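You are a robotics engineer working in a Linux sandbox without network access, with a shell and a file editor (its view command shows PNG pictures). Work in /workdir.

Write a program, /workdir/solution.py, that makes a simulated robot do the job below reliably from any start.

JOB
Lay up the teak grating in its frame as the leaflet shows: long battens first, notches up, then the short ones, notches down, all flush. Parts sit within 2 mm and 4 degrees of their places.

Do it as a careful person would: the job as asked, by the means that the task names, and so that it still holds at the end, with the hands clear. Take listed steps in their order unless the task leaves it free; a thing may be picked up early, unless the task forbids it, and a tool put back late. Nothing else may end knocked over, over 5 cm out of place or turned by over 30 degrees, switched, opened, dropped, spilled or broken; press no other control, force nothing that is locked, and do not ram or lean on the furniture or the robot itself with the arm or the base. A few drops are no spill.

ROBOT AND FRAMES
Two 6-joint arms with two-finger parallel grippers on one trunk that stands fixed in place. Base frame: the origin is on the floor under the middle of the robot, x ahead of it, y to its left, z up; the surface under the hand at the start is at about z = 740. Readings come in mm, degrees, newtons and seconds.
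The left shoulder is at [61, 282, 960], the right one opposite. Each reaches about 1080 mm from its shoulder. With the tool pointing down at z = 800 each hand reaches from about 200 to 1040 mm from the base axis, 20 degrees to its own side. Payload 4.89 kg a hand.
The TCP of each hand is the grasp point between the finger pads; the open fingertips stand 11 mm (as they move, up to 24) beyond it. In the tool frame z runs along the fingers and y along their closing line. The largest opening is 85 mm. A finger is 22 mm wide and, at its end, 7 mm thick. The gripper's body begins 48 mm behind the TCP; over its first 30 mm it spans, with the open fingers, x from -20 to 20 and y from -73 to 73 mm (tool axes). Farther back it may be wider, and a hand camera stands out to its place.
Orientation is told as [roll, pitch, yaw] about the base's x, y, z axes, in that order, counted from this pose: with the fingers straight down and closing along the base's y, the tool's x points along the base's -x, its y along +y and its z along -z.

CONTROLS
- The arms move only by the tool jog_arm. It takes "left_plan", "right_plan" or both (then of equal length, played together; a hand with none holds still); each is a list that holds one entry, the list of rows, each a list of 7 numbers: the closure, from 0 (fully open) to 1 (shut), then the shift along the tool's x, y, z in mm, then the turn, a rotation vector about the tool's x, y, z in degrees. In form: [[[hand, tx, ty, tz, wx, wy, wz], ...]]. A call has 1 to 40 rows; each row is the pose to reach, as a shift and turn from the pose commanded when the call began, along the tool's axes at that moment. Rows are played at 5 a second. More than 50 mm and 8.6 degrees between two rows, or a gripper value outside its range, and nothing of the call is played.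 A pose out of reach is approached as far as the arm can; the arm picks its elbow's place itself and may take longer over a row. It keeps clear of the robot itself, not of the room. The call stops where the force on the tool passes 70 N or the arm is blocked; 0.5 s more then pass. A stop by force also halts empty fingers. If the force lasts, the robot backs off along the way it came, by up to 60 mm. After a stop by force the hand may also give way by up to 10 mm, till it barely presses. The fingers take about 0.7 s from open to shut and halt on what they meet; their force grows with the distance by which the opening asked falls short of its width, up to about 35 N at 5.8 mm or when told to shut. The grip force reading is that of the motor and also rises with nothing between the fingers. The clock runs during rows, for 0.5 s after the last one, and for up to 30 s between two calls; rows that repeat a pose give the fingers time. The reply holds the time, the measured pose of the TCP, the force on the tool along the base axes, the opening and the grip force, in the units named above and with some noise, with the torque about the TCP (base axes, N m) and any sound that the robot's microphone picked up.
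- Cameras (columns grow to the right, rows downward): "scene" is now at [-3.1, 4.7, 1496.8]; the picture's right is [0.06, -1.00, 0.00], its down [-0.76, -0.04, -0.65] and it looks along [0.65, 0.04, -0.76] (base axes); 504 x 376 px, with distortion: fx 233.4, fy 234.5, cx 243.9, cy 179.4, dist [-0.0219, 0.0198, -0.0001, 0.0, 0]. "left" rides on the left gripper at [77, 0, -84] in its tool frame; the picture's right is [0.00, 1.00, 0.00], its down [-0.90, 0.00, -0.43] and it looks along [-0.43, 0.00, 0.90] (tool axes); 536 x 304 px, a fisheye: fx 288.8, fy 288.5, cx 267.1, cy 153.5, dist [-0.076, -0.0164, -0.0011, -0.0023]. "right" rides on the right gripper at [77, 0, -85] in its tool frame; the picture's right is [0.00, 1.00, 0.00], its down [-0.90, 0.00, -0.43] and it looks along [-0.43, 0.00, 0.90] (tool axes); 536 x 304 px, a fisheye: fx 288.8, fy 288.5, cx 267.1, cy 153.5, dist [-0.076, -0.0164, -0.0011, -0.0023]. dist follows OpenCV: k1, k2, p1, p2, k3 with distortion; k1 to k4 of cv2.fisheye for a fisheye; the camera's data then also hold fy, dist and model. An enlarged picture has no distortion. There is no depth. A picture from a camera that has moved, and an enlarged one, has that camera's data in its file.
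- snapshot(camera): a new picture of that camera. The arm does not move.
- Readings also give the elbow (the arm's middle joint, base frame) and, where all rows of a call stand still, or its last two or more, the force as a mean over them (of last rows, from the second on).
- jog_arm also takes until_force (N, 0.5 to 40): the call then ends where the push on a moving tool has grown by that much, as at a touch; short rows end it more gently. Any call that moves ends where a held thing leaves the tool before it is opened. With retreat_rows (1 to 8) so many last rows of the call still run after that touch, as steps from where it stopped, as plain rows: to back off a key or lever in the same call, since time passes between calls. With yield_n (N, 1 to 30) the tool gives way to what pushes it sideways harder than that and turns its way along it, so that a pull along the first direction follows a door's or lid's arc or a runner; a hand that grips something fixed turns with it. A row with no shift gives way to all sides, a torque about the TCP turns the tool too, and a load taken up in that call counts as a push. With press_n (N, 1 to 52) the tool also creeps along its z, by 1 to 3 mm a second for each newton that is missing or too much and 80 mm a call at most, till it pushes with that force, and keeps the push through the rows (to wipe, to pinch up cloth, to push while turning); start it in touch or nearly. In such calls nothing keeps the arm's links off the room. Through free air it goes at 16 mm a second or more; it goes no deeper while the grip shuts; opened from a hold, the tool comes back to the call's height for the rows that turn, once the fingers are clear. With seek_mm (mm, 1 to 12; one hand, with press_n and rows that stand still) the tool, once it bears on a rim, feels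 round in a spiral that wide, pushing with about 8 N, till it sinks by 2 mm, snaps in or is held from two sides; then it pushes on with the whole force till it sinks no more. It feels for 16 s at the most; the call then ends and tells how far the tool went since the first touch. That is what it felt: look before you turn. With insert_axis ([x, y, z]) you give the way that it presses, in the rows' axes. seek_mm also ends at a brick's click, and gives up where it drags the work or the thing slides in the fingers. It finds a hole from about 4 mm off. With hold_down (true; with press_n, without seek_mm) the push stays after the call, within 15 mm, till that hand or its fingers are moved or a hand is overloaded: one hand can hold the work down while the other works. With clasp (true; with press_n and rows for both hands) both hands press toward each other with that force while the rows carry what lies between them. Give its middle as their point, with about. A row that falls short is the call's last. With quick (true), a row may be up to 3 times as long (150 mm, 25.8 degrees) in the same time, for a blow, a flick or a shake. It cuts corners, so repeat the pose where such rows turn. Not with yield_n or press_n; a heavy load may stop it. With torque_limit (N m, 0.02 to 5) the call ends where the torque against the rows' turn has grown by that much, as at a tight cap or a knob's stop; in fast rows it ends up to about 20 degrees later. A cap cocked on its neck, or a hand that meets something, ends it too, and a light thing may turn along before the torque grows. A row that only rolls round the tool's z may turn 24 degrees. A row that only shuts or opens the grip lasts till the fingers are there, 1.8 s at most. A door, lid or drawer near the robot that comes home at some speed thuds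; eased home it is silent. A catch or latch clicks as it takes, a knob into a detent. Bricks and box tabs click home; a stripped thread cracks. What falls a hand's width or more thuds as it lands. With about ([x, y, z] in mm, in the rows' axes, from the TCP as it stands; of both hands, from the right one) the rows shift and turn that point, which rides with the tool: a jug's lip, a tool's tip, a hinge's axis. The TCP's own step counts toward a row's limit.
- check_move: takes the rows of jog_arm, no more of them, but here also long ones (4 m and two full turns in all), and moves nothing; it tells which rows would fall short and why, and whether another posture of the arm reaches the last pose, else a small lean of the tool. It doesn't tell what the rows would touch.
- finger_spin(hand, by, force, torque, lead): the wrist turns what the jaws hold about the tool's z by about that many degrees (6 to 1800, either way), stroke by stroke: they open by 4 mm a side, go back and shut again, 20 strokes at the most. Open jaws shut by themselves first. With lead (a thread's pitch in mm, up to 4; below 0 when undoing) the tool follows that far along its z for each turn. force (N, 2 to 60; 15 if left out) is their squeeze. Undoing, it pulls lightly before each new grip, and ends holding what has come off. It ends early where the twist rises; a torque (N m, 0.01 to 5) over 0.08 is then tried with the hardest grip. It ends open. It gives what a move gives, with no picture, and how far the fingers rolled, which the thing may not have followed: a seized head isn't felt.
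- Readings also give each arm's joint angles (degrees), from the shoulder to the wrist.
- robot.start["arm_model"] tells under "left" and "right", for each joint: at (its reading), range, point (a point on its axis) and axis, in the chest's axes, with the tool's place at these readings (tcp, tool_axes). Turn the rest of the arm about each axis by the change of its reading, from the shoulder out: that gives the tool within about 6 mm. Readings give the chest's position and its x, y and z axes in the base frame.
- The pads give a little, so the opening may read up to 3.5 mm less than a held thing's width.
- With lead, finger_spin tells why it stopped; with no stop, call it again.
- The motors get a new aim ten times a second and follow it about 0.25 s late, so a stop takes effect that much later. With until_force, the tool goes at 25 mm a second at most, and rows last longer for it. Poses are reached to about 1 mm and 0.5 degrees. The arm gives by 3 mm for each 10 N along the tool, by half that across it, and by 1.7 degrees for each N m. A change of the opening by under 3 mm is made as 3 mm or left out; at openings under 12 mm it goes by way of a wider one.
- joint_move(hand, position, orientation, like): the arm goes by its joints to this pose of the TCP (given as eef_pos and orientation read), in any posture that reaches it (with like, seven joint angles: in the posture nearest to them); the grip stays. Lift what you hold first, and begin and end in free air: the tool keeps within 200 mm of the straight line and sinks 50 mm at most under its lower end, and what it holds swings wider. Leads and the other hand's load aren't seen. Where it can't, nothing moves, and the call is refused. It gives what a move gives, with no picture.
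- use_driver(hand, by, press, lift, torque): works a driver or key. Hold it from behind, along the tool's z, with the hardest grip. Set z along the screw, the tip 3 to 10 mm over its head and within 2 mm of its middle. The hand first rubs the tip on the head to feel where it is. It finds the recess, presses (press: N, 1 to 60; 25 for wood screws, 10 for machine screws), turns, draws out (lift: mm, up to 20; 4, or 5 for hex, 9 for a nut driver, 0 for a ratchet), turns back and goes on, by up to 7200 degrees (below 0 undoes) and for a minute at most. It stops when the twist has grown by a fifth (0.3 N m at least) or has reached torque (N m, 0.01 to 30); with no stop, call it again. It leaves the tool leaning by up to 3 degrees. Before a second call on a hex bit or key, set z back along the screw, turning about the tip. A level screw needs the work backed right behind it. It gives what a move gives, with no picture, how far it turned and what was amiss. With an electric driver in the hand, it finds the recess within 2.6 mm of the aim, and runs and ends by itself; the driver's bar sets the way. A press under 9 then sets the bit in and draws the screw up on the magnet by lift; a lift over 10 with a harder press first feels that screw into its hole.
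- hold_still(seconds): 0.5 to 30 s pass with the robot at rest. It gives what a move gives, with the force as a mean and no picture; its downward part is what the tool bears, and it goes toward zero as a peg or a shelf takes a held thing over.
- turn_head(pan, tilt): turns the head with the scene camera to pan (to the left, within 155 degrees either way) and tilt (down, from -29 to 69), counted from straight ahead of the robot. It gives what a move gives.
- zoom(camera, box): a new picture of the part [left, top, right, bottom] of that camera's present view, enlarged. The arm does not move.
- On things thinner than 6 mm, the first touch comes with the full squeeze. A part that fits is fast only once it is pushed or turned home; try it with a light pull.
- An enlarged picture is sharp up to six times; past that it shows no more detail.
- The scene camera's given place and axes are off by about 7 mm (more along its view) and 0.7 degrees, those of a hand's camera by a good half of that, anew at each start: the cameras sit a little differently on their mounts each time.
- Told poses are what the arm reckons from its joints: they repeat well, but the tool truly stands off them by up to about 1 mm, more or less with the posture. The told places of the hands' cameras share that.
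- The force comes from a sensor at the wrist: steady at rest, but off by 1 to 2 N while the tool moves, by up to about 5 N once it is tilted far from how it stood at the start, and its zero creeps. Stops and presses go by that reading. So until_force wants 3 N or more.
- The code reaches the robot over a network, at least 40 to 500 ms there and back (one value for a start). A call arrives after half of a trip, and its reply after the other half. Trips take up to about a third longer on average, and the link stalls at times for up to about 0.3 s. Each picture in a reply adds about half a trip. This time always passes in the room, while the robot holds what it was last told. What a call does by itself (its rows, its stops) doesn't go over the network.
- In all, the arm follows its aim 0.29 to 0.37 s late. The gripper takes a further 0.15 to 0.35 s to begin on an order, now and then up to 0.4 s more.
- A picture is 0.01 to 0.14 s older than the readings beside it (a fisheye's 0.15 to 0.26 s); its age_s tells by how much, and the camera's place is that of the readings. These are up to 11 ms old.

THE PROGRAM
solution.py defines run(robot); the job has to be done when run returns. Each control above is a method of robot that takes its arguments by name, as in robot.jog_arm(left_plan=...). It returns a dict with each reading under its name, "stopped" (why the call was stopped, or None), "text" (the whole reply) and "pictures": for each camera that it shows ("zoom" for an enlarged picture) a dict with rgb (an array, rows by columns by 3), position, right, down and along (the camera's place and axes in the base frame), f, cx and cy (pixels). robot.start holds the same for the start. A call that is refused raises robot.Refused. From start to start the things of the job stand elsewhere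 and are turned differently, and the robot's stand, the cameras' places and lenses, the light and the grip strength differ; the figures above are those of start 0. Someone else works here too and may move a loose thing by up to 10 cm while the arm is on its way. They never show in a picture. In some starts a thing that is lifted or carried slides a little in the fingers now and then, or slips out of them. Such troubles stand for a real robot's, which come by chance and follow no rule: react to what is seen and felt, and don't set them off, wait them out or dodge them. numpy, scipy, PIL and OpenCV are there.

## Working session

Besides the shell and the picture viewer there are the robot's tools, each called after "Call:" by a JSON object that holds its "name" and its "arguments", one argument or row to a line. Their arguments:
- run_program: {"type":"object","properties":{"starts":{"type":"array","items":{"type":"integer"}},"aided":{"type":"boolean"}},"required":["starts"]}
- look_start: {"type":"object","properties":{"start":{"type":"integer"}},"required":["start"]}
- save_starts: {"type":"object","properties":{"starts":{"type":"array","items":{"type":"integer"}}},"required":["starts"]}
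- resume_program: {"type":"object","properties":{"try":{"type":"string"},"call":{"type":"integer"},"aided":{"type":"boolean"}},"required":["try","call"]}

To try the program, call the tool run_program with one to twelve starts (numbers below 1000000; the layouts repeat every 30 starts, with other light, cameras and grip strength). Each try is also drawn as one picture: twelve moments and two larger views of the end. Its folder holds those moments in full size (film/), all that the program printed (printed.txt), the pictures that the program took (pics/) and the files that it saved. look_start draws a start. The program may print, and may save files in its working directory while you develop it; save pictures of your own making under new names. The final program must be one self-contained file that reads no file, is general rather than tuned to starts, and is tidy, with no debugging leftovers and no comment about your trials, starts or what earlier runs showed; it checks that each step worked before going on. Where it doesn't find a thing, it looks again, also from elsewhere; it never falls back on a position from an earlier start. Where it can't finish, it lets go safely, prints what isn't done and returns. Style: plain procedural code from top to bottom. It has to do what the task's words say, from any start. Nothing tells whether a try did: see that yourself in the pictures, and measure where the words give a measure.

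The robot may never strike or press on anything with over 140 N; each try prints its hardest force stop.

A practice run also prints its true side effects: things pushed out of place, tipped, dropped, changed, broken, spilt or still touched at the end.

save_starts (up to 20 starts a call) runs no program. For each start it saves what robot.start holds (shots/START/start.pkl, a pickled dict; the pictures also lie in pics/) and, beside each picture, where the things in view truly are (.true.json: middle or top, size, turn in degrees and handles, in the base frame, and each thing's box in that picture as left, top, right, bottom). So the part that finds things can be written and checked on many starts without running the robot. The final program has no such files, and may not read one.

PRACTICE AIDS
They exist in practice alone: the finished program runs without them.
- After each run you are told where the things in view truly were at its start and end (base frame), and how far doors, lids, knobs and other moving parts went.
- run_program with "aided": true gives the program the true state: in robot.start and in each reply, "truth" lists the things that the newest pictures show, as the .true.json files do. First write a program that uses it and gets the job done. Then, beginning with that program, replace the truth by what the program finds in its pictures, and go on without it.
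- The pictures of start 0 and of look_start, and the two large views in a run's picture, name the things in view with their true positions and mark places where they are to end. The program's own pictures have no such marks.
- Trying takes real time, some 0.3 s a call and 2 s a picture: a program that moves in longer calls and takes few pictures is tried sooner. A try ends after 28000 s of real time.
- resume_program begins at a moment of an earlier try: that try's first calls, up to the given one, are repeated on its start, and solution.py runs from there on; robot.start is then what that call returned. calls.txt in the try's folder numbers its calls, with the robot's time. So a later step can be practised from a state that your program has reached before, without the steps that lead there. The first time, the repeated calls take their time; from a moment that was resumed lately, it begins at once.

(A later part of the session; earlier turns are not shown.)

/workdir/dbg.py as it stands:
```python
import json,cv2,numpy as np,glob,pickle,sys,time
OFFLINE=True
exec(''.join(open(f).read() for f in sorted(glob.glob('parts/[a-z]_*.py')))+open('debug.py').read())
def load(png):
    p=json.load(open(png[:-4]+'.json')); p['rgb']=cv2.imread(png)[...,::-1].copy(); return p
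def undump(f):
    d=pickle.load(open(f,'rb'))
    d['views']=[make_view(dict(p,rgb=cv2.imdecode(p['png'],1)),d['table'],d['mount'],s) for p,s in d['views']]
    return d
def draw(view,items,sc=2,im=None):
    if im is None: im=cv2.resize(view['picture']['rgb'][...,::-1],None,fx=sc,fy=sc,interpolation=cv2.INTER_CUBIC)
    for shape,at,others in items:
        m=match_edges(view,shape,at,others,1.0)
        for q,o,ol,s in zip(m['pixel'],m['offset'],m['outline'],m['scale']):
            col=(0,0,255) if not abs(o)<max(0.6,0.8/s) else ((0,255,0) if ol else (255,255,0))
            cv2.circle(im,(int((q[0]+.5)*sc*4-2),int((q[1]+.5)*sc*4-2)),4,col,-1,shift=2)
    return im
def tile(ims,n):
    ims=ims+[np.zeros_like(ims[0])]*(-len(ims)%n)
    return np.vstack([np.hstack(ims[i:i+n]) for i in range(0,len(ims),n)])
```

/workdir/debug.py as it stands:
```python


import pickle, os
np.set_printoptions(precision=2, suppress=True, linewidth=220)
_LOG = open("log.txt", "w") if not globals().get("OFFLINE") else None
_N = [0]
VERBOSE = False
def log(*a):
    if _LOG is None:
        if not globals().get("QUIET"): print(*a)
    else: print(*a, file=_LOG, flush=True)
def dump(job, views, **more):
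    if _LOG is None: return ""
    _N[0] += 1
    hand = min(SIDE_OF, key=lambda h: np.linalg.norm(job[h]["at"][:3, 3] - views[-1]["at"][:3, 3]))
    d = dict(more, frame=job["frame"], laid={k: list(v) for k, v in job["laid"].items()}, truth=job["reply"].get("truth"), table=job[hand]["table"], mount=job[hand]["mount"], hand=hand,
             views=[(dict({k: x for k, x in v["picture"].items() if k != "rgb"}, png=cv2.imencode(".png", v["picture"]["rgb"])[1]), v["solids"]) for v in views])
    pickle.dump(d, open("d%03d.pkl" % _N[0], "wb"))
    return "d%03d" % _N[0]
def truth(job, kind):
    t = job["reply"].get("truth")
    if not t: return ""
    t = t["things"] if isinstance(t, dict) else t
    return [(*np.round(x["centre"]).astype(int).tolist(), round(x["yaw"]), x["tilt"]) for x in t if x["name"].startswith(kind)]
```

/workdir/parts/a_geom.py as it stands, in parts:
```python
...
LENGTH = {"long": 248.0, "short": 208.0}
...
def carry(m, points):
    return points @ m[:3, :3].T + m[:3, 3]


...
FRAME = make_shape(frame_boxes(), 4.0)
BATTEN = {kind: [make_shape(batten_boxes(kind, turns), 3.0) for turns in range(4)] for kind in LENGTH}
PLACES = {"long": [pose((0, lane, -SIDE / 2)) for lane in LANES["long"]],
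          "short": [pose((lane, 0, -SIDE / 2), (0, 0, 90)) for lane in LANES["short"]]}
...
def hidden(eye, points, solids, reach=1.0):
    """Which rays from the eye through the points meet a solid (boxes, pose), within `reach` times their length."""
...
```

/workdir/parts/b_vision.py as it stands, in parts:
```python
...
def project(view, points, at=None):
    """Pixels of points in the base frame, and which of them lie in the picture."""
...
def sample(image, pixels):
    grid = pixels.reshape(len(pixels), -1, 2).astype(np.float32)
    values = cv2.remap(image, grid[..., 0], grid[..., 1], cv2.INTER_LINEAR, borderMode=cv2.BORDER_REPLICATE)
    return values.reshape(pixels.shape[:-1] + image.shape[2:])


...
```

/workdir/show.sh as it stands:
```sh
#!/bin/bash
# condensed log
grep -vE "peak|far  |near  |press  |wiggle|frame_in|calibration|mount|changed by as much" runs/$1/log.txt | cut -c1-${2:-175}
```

Call:
{"name": "run_program", "arguments": {
  "starts": [91,95,106],
  "aided": true
}}

```text
start 91: the program ran to its end; ended at 703 s after 363 calls; force stops 0; side effects: none; picture: runs/019_start91/film.png
truly, at the start (base frame, mm): grating frame middle [611.0, -1.0, 754.0], turned -90.0 degrees; long batten middle [492.0, 303.0, 748.0], turned -73.0 degrees; long batten middle [583.0, 356.0, 748.0], turned -99.0 degrees; long batten middle [641.0, 364.0, 748.0], turned -90.0 degrees; long batten middle [710.0, 334.0, 748.0], turned -104.0 degrees; short batten middle [554.0, -181.0, 748.0], turned -7.0 degrees; short batten middle [532.0, -243.0, 748.0], turned 172.0 degrees; short batten middle [667.0, -307.0, 748.0], turned -6.0 degrees; short batten middle [599.0, -384.0, 748.0], turned 7.0 degrees; short batten middle [600.0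, -496.0, 748.0], turned 17.0 degrees; leaflet middle [871.0, 300.0, 873.0], turned 90.0 degrees; leaflet middle [895.0, -359.0, 873.0], turned -89.0 degrees
truly, at the end (base frame, mm): grating frame middle [612.0, -1.0, 754.0], turned -90.0 degrees; long batten middle [552.0, -1.0, 757.0], turned -90.0 degrees; long batten middle [632.0, -1.0, 757.0], turned -90.0 degrees; long batten middle [672.0, -1.0, 757.0], turned -90.0 degrees; long batten middle [592.0, -1.0, 757.0], turned -90.0 degrees; short batten middle [611.0, 79.0, 757.0], turned 0.0 degrees; short batten middle [612.0, -1.0, 757.0], turned -180.0 degrees; short batten middle [612.0, 39.0, 757.0], turned 0.0 degrees; short batten middle [612.0, -41.0, 757.0], turned 0.0 degrees; short batten middle [612.0, -81.0, 757.0], turned 0.0 degrees; leaflet middle [895.0, -359.0, 873.0], turned -89.0 degrees

start 95: the program ran to its end; ended at 1301 s after 667 calls; force stops 0; side effects: none; picture: runs/019_start95/film.png
truly, at the start (base frame, mm): grating frame middle [637.0, 162.0, 754.0], turned 176.0 degrees; long batten middle [583.0, 522.0, 748.0], turned -93.0 degrees; long batten middle [630.0, 495.0, 748.0], turned -95.0 degrees; long batten middle [683.0, 456.0, 748.0], turned -89.0 degrees; long batten middle [777.0, 558.0, 748.0], turned 82.0 degrees; short batten middle [585.0, -54.0, 748.0], turned -9.0 degrees; short batten middle [597.0, -112.0, 748.0], turned 4.0 degrees; short batten middle [626.0, -163.0, 748.0], turned -1.0 degrees; short batten middle [671.0, -210.0, 748.0], turned 4.0 degrees; short batten middle [646.0, -342.0, 748.0], turned 127.0 degrees; leaflet middle [921.0, 450.0, 873.0], turned 90.0 degrees; leaflet middle [922.0, -233.0, 873.0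], turned -83.0 degrees
truly, at the end (base frame, mm): grating frame middle [638.0, 162.0, 754.0], turned 176.0 degrees; long batten middle [639.0, 182.0, 757.0], turned -4.0 degrees; long batten middle [636.0, 142.0, 757.0], turned -4.0 degrees; long batten middle [634.0, 102.0, 757.0], turned 176.0 degrees; long batten middle [642.0, 222.0, 757.0], turned 176.0 degrees; short batten middle [558.0, 167.0, 757.0], turned -94.0 degrees; short batten middle [598.0, 164.0, 757.0], turned 86.0 degrees; short batten middle [717.0, 156.0, 757.0], turned 86.0 degrees; short batten middle [638.0, 162.0, 757.0], turned 86.0 degrees; short batten middle [677.0, 159.0, 757.0], turned -94.0 degrees; leaflet middle [922.0, -233.0, 873.0], turned -83.0 degrees

start 106: the program ran to its end; ended at 765 s after 402 calls; force stops 0; side effects: none; picture: runs/019_start106/film.png
truly, at the start (base frame, mm): grating frame middle [543.0, 129.0, 754.0], turned 0.0 degrees; long batten middle [458.0, 465.0, 748.0], turned 82.0 degrees; long batten middle [513.0, 406.0, 748.0], turned -89.0 degrees; long batten middle [587.0, 409.0, 748.0], turned -92.0 degrees; long batten middle [657.0, 534.0, 748.0], turned -105.0 degrees; short batten middle [473.0, -83.0, 748.0], turned -6.0 degrees; short batten middle [584.0, -169.0, 748.0], turned -1.0 degrees; short batten middle [484.0, -220.0, 748.0], turned -172.0 degrees; short batten middle [533.0, -272.0, 748.0], turned 2.0 degrees; short batten middle [534.0, -390.0, 748.0], turned -132.0 degrees; leaflet middle [821.0, 400.0, 873.0], turned 90.0 degrees; leaflet middle [829.0, -226.0, 873.0], turned -98.0 degrees
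truly, at the end (base frame, mm): grating frame middle [543.0, 128.0, 754.0], turned -1.0 degrees; long batten middle [544.0, 108.0, 757.0], turned 179.0 degrees; long batten middle [543.0, 68.0, 757.0], turned -1.0 degrees; long batten middle [537.0, 232.0, 773.0], turned 168.0 degrees; long batten middle [544.0, 148.0, 757.0], turned -1.0 degrees; short batten middle [473.0, -83.0, 748.0], turned -6.0 degrees; short batten middle [584.0, -169.0, 748.0], turned -1.0 degrees; short batten middle [484.0, -220.0, 748.0], turned -172.0 degrees; short batten middle [533.0, -272.0, 748.0], turned 2.0 degrees; short batten middle [534.0, -390.0, 748.0], turned -132.0 degrees; leaflet middle [829.0, -226.0, 873.0], turned -98.0 degrees
Not done: 1 of the long battens aren't laid flush.
Not done: 5 of the short battens aren't laid flush.
```

```bash
cd /workdir && ./show.sh 019_start106 170 | grep -v pressed | cut -c1-170 | sed -n 1,140p
```

```text
survey long left d001
      fit [587.26 408.86 747.44] [-3.5  -0.   88.29] turns 0 edges 0.89 cross 0.87
      fit [512.45 405.8  747.64] [-1.01 -0.06 91.44] turns 0 edges 0.84 cross 0.93
      fit [457.8  464.72 747.66] [-3.04 -0.15 81.54] turns 0 edges 0.86 cross 0.99
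      fit [657.08 533.09 747.85] [-6.01  0.07 74.74] turns 0 edges 0.89 cross 0.94
   found 4 of 4 [(458, 465, 748, 82, 0), (513, 406, 748, -89, 0), (587, 409, 748, -92, 0), (657, 534, 748, -105, 0)]
long left 70 inspect [512.45 405.8  747.64] -88.6 offset 60 d002
      fit [513.18 406.   747.98] [  0.73  -0.2  -88.61] turns 0 edges 0.94 cross 0.89
DROP long left [535.36 147.83] -20 f 0.76 roll 0
  set aside left 0 None
survey long left d003
      fit [587.37 408.82 747.06] [-3.52 -0.09 88.27] turns 0 edges 0.92 cross 0.87
      fit [457.52 464.51 747.66] [-2.31  0.08 81.46] turns 0 edges 0.89 cross 0.99
      fit [533.44 146.78 762.27] [  2.83  -5.17 158.38] turns 0 edges 0.90 cross 0.87
      fit [657.07 533.01 747.16] [-2.73  0.01 74.76] turns 0 edges 0.87 cross 0.95
   found 4 of 4 [(458, 465, 748, 82, 0), (534, 147, 763, -21, 6), (587, 409, 748, -92, 0), (657, 534, 748, -105, 0)]
long left 111 inspect [533.44 146.78 762.27] -21.6 offset 60 d004
      fit [534.44 147.32 762.77] [ -3.41   5.35 -21.55] turns 0 edges 0.92 cross 0.84
  in hand [-0.18  0.61 -0.16 -0.   -0.13  0.35] 0.95 0.89 frame [ 0.8   1.   -0.04 -0.03 -0.11  0.05] 0.96 d005
  far 0.08 [-0.7  -0.38 15.76 -0.06  2.48 -0.18] F [ 0.2  0.3 -0.5] T [-0.05  0.07  0.01] 16.0
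long left 158 inspect [587.37 408.82 747.06] -91.7 offset 60 d006
      fit [587.99 408.94 747.19] [  0.56  -0.17 -91.77] turns 0 edges 0.91 cross 0.75
DROP long left [546.6  130.54] -19 f 0.93 roll 60
  set aside left 0 None
survey long left d007
      fit [517.28 181.97 759.58] [  0.82   5.42 161.82] turns 2 edges 0.83 cross 0.37
      fit [458.19 464.71 747.03] [-4.24 -0.02 81.6 ] turns 0 edges 0.91 cross 0.99
      fit [657.47 532.85 747.32] [-2.56 -0.05 74.74] turns 0 edges 0.88 cross 0.93
   found 3 of 3 [(458, 465, 748, 82, 0), (542, 68, 757, -1, 0), (555, 170, 763, -18, 174), (657, 534, 748, -105, 0)]
long left 205 inspect [517.28 181.97 759.58] -18.2 offset 20 d008
      fit [517.24 182.67 759.81] [ -0.33  -5.7  -18.09] turns 2 edges 0.91 cross 0.77
  set aside right 1 [563.55 127.04 772.4 ]
long right 257 inspect [563.55 127.04 772.4 ] -91.1 offset 60 d009
      fit [563.96 126.25 773.03] [  0.06  -0.03 -90.71] turns 3 edges 0.83 cross 0.56
  set aside left 0 [512.75 405.67 747.81]
long left 314 inspect [512.75 405.67 747.81] 91.8 offset 60 d010
      fit [512.96 405.37 748.23] [-1.01  0.39 91.78] turns 0 edges 0.65 cross 0.50
survey long left d011
      fit [457.85 464.83 747.37] [-2.87 -0.02 81.52] turns 0 edges 0.87 cross 0.99
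      fit [657.4  533.07 747.37] [-5.69 -0.01 74.74] turns 0 edges 0.89 cross 0.94
      fit [511.3  445.14 747.24] [-1.31  0.03 91.76] turns 0 edges 0.83 cross 0.89
   found 3 of 3 [(458, 465, 748, 82, 0), (542, 68, 757, -1, 0), (511, 445, 748, 92, 0), (657, 534, 748, -105, 0)]
long left 335 inspect [457.85 464.83 747.37] -98.5 offset 60 d012
      fit [457.86 465.41 748.27] [  0.62  -0.   -98.57] turns 0 edges 0.89 cross 0.68
  in hand [ 0.08  0.42 -0.35  0.02  0.72  0.13] 0.97 0.93 frame [ 0.9   1.26 -0.31 -0.22 -0.05  0.  ] 0.93 d013
  far -0.03 [-0.53 -0.16 15.2   0.14  2.57 -0.07] F [-0.6  0.8  0.2] T [-0.09 -0.06  0.04] 16.0
long left 387 inspect [657.4  533.07 747.37] -105.3 offset 60 d014
      fit [657.19 534.11 748.48] [   2.14    0.3  -105.29] turns 0 edges 0.87 cross 0.72
DROP long left [585.89 291.26] -44 f 0.63 roll 0
  set aside left 0 None
survey long left d015
      fit [511.42 445.13 746.96] [-1.39  0.13 91.65] turns 0 edges 0.78 cross 0.75
      fit [585.61 290.91 768.92] [  2.56   2.72 136.32] turns 0 edges 0.80 cross 0.91
   found 2 of 2 [(543, 108, 757, 179, 0), (543, 68, 757, -1, 0), (511, 445, 748, 92, 0), (585, 292, 770, -44, 4)]
long left 428 inspect [585.61 290.91 768.92] -43.7 offset 60 d016
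      fit [585.74 291.79 770.12] [ -2.49  -2.5  -43.77] turns 0 edges 0.94 cross 0.84
  in hand [ 0.07  0.19 -0.26 -0.   -0.23 -0.07] 0.89 0.81 frame [ 0.54  1.63  0.06 -0.26 -0.12  0.08] 0.92 d017
  far 0.16 [-0.22 -0.27 16.17 -0.14  2.39 -0.17] F [ 0.3  0.4 -0.7] T [-0.06  0.08  0.01] 16.0
long left 476 inspect [511.42 445.13 746.96] -88.3 offset 60 d018
      fit [511.86 444.69 747.65] [  0.33  -0.23 -88.29] turns 0 edges 0.92 cross 0.79
DROP long left [539.33 231.14] -13 f 0.83 roll 0
  set aside left 0 None
survey long left d019
   found 0 of 1 [(544, 108, 757, 179, 0), (543, 68, 757, -1, 0), (537, 232, 773, 168, 0), (544, 148, 757, -1, 0)]
survey long right d020
      fit [453.45 -81.97 747.32] [ -0.74   0.03 173.58] turns 2 edges 0.75 cross 0.63
      fit [ 358.06 -256.87  743.26] [-2.61 -0.27 90.07] turns 2 edges 0.93 cross 0.04
   found 0 of 1 [(544, 108, 757, 179, 0), (543, 68, 757, -1, 0), (537, 232, 773, 168, 0), (544, 148, 757, -1, 0)]
survey long left d021
      fit [356.12 217.16 764.37] [-0.62  1.19 89.83] turns 2 edges 0.82 cross 0.00
      fit [357.02 127.32 750.34] [-3.42  0.28 90.04] turns 2 edges 0.94 cross 0.12
   found 0 of 1 [(544, 108, 757, 179, 0), (543, 68, 757, -1, 0), (537, 232, 773, 168, 0), (544, 148, 757, -1, 0)]
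survey long right d022
      fit [ 356.48 -354.8   764.93] [-0.78  0.92 89.99] turns 2 edges 0.94 cross 0.15
      fit [ 356.41 -236.64  763.8 ] [-0.37 -0.18 90.03] turns 2 edges 0.88 cross 0.00
      fit [484.66 -84.97 747.56] [ -1.85   0.05 173.55] turns 2 edges 0.64 cross 0.10
   found 0 of 1 [(544, 108, 757, 179, 0), (543, 68, 757, -1, 0), (537, 232, 773, 168, 0), (544, 148, 757, -1, 0)]
survey long left d023
      fit [354.22  14.25 754.31] [-3.15  0.96 89.81] turns 2 edges 0.93 cross 0.08
      fit [355.66 575.1  750.87] [77.44 -2.54 90.47] turns 1 edges 0.90 cross 0.36
   found 1 of 1 [(544, 108, 757, 179, 0), (543, 68, 757, -1, 0), (537, 232, 773, 168, 0), (544, 148, 757, -1, 0)]
long left 586 inspect [355.66 575.1  750.87] -89.5 offset 60 d024
survey long left d025
   found 0 of 1 [(544, 108, 757, 179, 0), (543, 68, 757, -1, 0), (537, 232, 773, 168, 0), (544, 148, 757, -1, 0)]
survey long right d026
      fit [453.01 -81.95 746.91] [  0.04   0.35 173.69] turns 2 edges 0.72 cross 0.58
      fit [ 358.27 -263.53  743.83] [ 1.    1.54 89.97] turns 2 edges 0.93 cross 0.00
   found 0 of 1 [(544, 108, 757, 179, 0), (543, 68, 757, -1, 0), (537, 232, 773, 168, 0), (544, 148, 757, -1, 0)]
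survey long left d027
      fit [356.67  11.11 756.32] [-1.91  0.47 89.9 ] turns 0 edges 0.75 cross 0.20
      fit [356.98 266.98 752.92] [-2.02  2.19 89.81] turns 2 edges 0.93 cross 0.00
   found 0 of 1 [(544, 108, 757, 179, 0), (543, 68, 757, -1, 0), (537, 232, 773, 168, 0), (544, 148, 757, -1, 0)]
survey long right d028
      fit [357.18  51.18 742.41] [-2.96  0.48 89.91] turns 2 edges 0.92 cross 0.08
      fit [ 356.02 -369.11  767.46] [-1.56 -1.16 90.09] turns 2 edges 0.81 cross 0.28
   found 1 of 1 [(544, 108, 757, 179, 0), (543, 68, 757, -1, 0), (537, 232, 773, 168, 0), (544, 148, 757, -1, 0)]
long right 655 inspect [ 356.02 -369.11  767.46] 90.1 offset 60 d029
survey long left d030
      fit [453.2  -82.99 747.17] [  3.45  -0.06 173.34] turns 2 edges 0.82 cross 0.72
   found 0 of 1 [(544, 108, 757, 179, 0), (543, 68, 757, -1, 0), (537, 232, 773, 168, 0), (544, 148, 757, -1, 0)]
survey long right d031
      fit [357.92  26.47 751.02] [ 0.1  -1.81 89.84] turns 0 edges 0.57 cross 0.11
      fit [358.23 245.91 744.78] [ 0.61 -2.15 90.06] turns 0 edges 0.67 cross 0.19
      fit [453.22 -82.61 746.16] [  0.74   0.8  173.9 ] turns 2 edges 0.69 cross 0.51
   found 0 of 1 [(544, 108, 757, 179, 0), (543, 68, 757, -1, 0), (537, 232, 773, 168, 0), (544, 148, 757, -1, 0)]
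survey long left d032
      fit [356.25  -2.65 764.02] [-0.04  1.29 89.85] turns 0 edges 0.69 cross 0.18
   found 0 of 1 [(544, 108, 757, 179, 0), (543, 68, 757, -1, 0), (537, 232, 773, 168, 0), (544, 148, 757, -1, 0)]
survey long right d033
      fit [ 356.78 -238.43  762.98] [ 0.59 -0.03 90.01] turns 0 edges 0.65 cross 0.17
      fit [461.33 -82.49 746.93] [ -1.51   0.33 173.63] turns 2 edges 0.65 cross 0.09
   found 0 of 1 [(544, 108, 757, 179, 0), (543, 68, 757, -1, 0), (537, 232, 773, 168, 0), (544, 148, 757, -1, 0)]
survey long left d034
      fit [354.29  18.41 754.51] [-3.56  0.7  89.79] turns 2 edges 0.94 cross 0.08
      fit [356.08 573.85 748.72] [76.45 -0.77 90.12] turns 1 edges 0.85 cross 0.00
      fit [354.89 214.23 752.02] [-4.02  2.18 89.61] turns 2 edges 0.94 cross 0.00
      fit [356.41 404.24 746.52] [76.51  0.36 89.78] turns 1 edges 0.90 cross 0.00
      fit [453.17 -82.12 747.48] [  2.06   0.09 173.43] turns 2 edges 0.79 cross 0.61
   found 0 of 1 [(544, 108, 757, 179, 0), (543, 68, 757, -1, 0), (537, 232, 773, 168, 0), (544, 148, 757, -1, 0)]
survey long right d035
      fit [ 353.26 -342.64  769.01] [-8.95 -0.52 90.21] turns 0 edges 0.75 cross 0.16
      fit [ 484.68 -491.71  764.94] [49.3   3.14 -3.34] turns 0 edges 0.47 cross 0.07
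      fit [355.01 100.01 750.86] [-2.84  3.29 89.55] turns 2 edges 0.88 cross 0.00
      fit [356.44 245.27 745.86] [78.26  1.3  89.67] turns 1 edges 0.89 cross 0.04
      fit [ 352.52 -116.87  770.19] [-6.02 -1.17 90.22] turns 2 edges 0.92 cross 0.08
   found 0 of 1 [(544, 108, 757, 179, 0), (543, 68, 757, -1, 0), (537, 232, 773, 168, 0), (544, 148, 757, -1, 0)]
```

```bash
cd /workdir && cat > t14.py <<'EOF'
exec(open('dbg.py').read())
ims=[]
for f in sys.argv[1:]:
    d=undump(f'runs/{f}.pkl')
    for v in d['views'][:4]:
        im=draw(v,[],sc=2)
        c=project(v,d['frame'][None,:3,3])[0][0]*2
        x,y=int(np.clip(c[0]-260,0,536*2-520)),int(np.clip(c[1]-230,0,304*2-460))
        ims.append(im[y:y+460,x:x+520])
cv2.imwrite('view/m.png',tile(ims,4))
EOF
python t14.py 019_start106/d019 019_start106/d007
```

```text
(no output)
```

View /workdir/view/m.png

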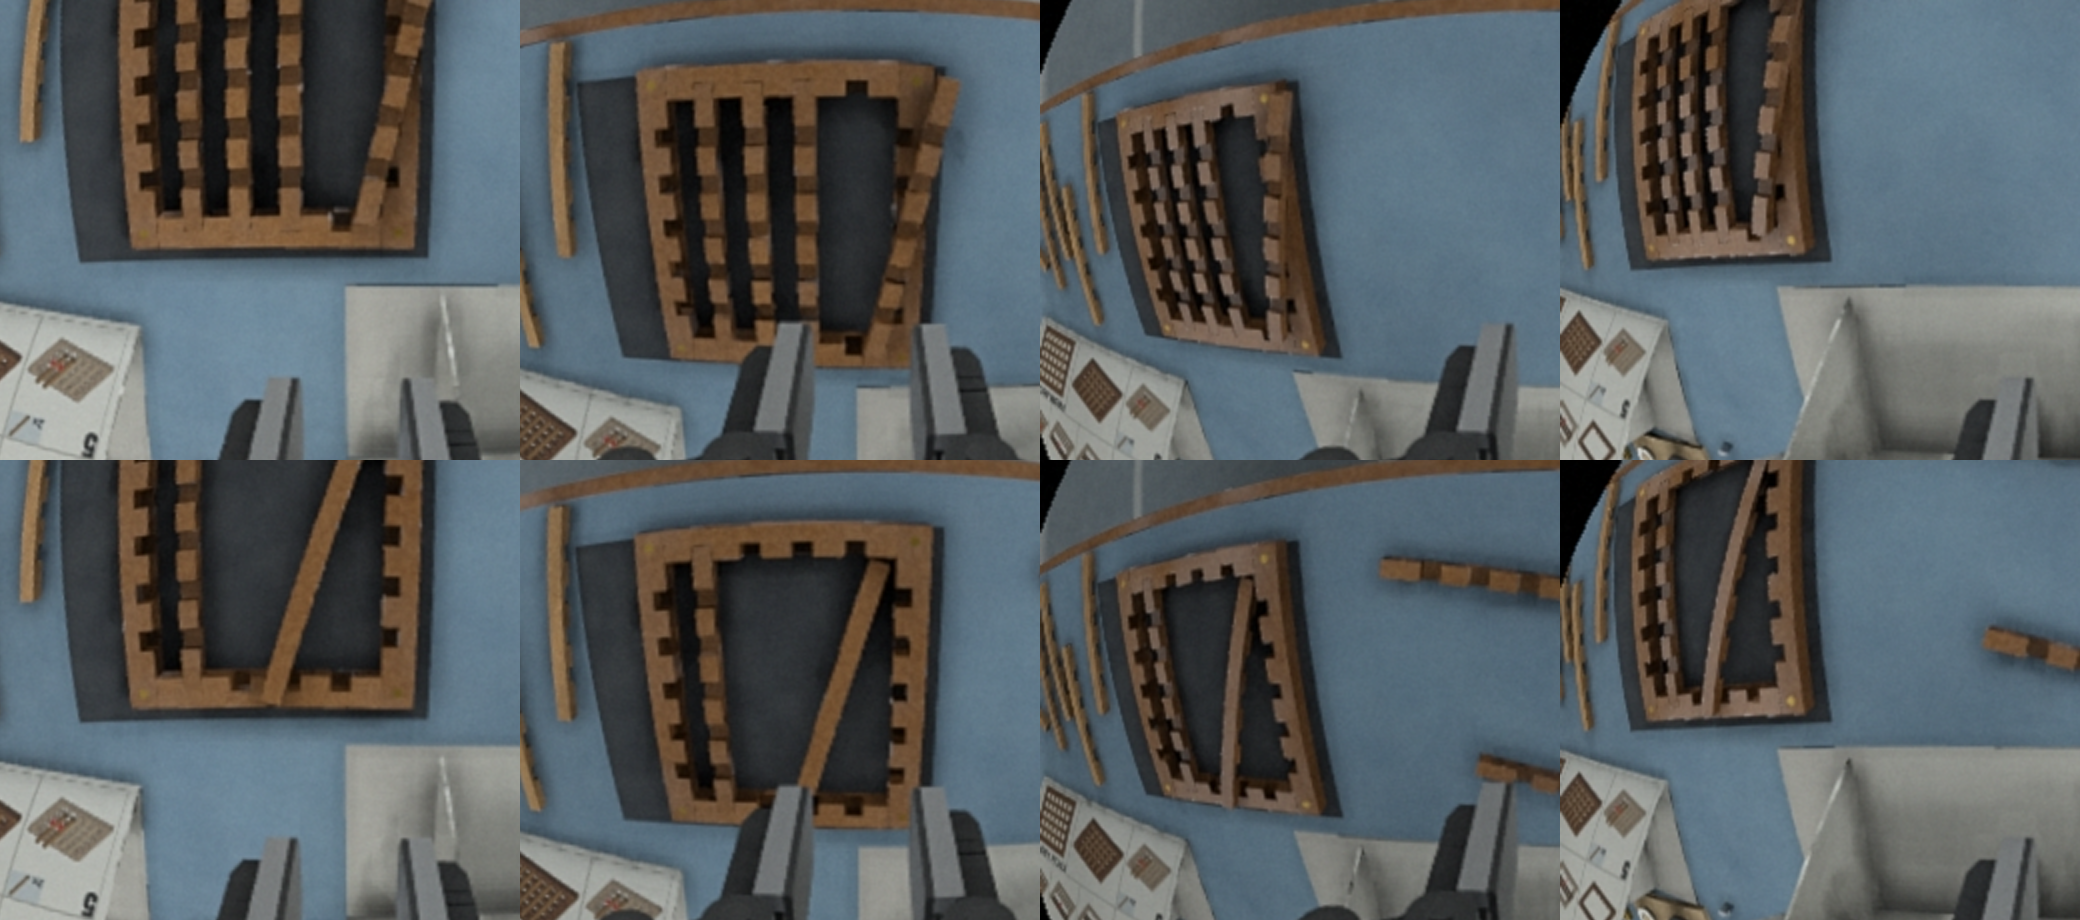

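```bash
cd /workdir && cat > t15.py <<'EOF'
exec(open('dbg.py').read())
def strange_edges(view, parts):
    red=np.log(cv2.GaussianBlur(view['rgb'][...,0],(0,0),0.8)+20)
    slope=np.hypot(cv2.Sobel(red,-1,1,0),cv2.Sobel(red,-1,0,1))/8
    known=np.zeros(red.shape,np.uint8)
    solids=[(s['boxes'],at) for s,at in parts]
    for shape,at in parts:
        p=carry(at,shape['point'])
        px,seen=project(view,p)
        seen&=~hidden(view['at'][:3,3],carry(at,shape['point']+0.05*(shape['one']+shape['two'])),solids)
        c,r=px[seen].round().astype(int).T
        known[r,c]=1
    return np.clip(slope/0.04-0.5,0,1)*(1-cv2.dilate(known,np.ones((5,5))))
ims=[]
for f in sys.argv[1:]:
    d=undump(f'runs/{f}.pkl')
    parts=[(FRAME,d['frame'])]+[(BATTEN[k][0],d['frame']@PLACES[k][l]) for k in LENGTH for l in d['laid'][k]]
    x,y=np.meshgrid(*[np.arange(-200,200,1.0)]*2)
    pts=np.r_[d['frame'][:2,3],775]+np.stack([x,y,0*x],2).reshape(-1,3)
    acc=[]
    for v in d['views'][:4]:
        e=strange_edges(v,parts)
        px,seen=project(v,pts)
        acc.append(sample(e*v['wood'],px.reshape(400,400,2))*seen.reshape(400,400))
    acc.append(np.mean(acc,0)*2)
    ims+=[cv2.cvtColor(np.uint8(np.clip(a,0,1)*255),cv2.COLOR_GRAY2BGR) for a in acc]
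cv2.imwrite('view/m.png',tile(ims,5))
EOF
python t15.py 019_start106/d019 019_start106/d020 019_start106/d007
```

```text
(no output)
```

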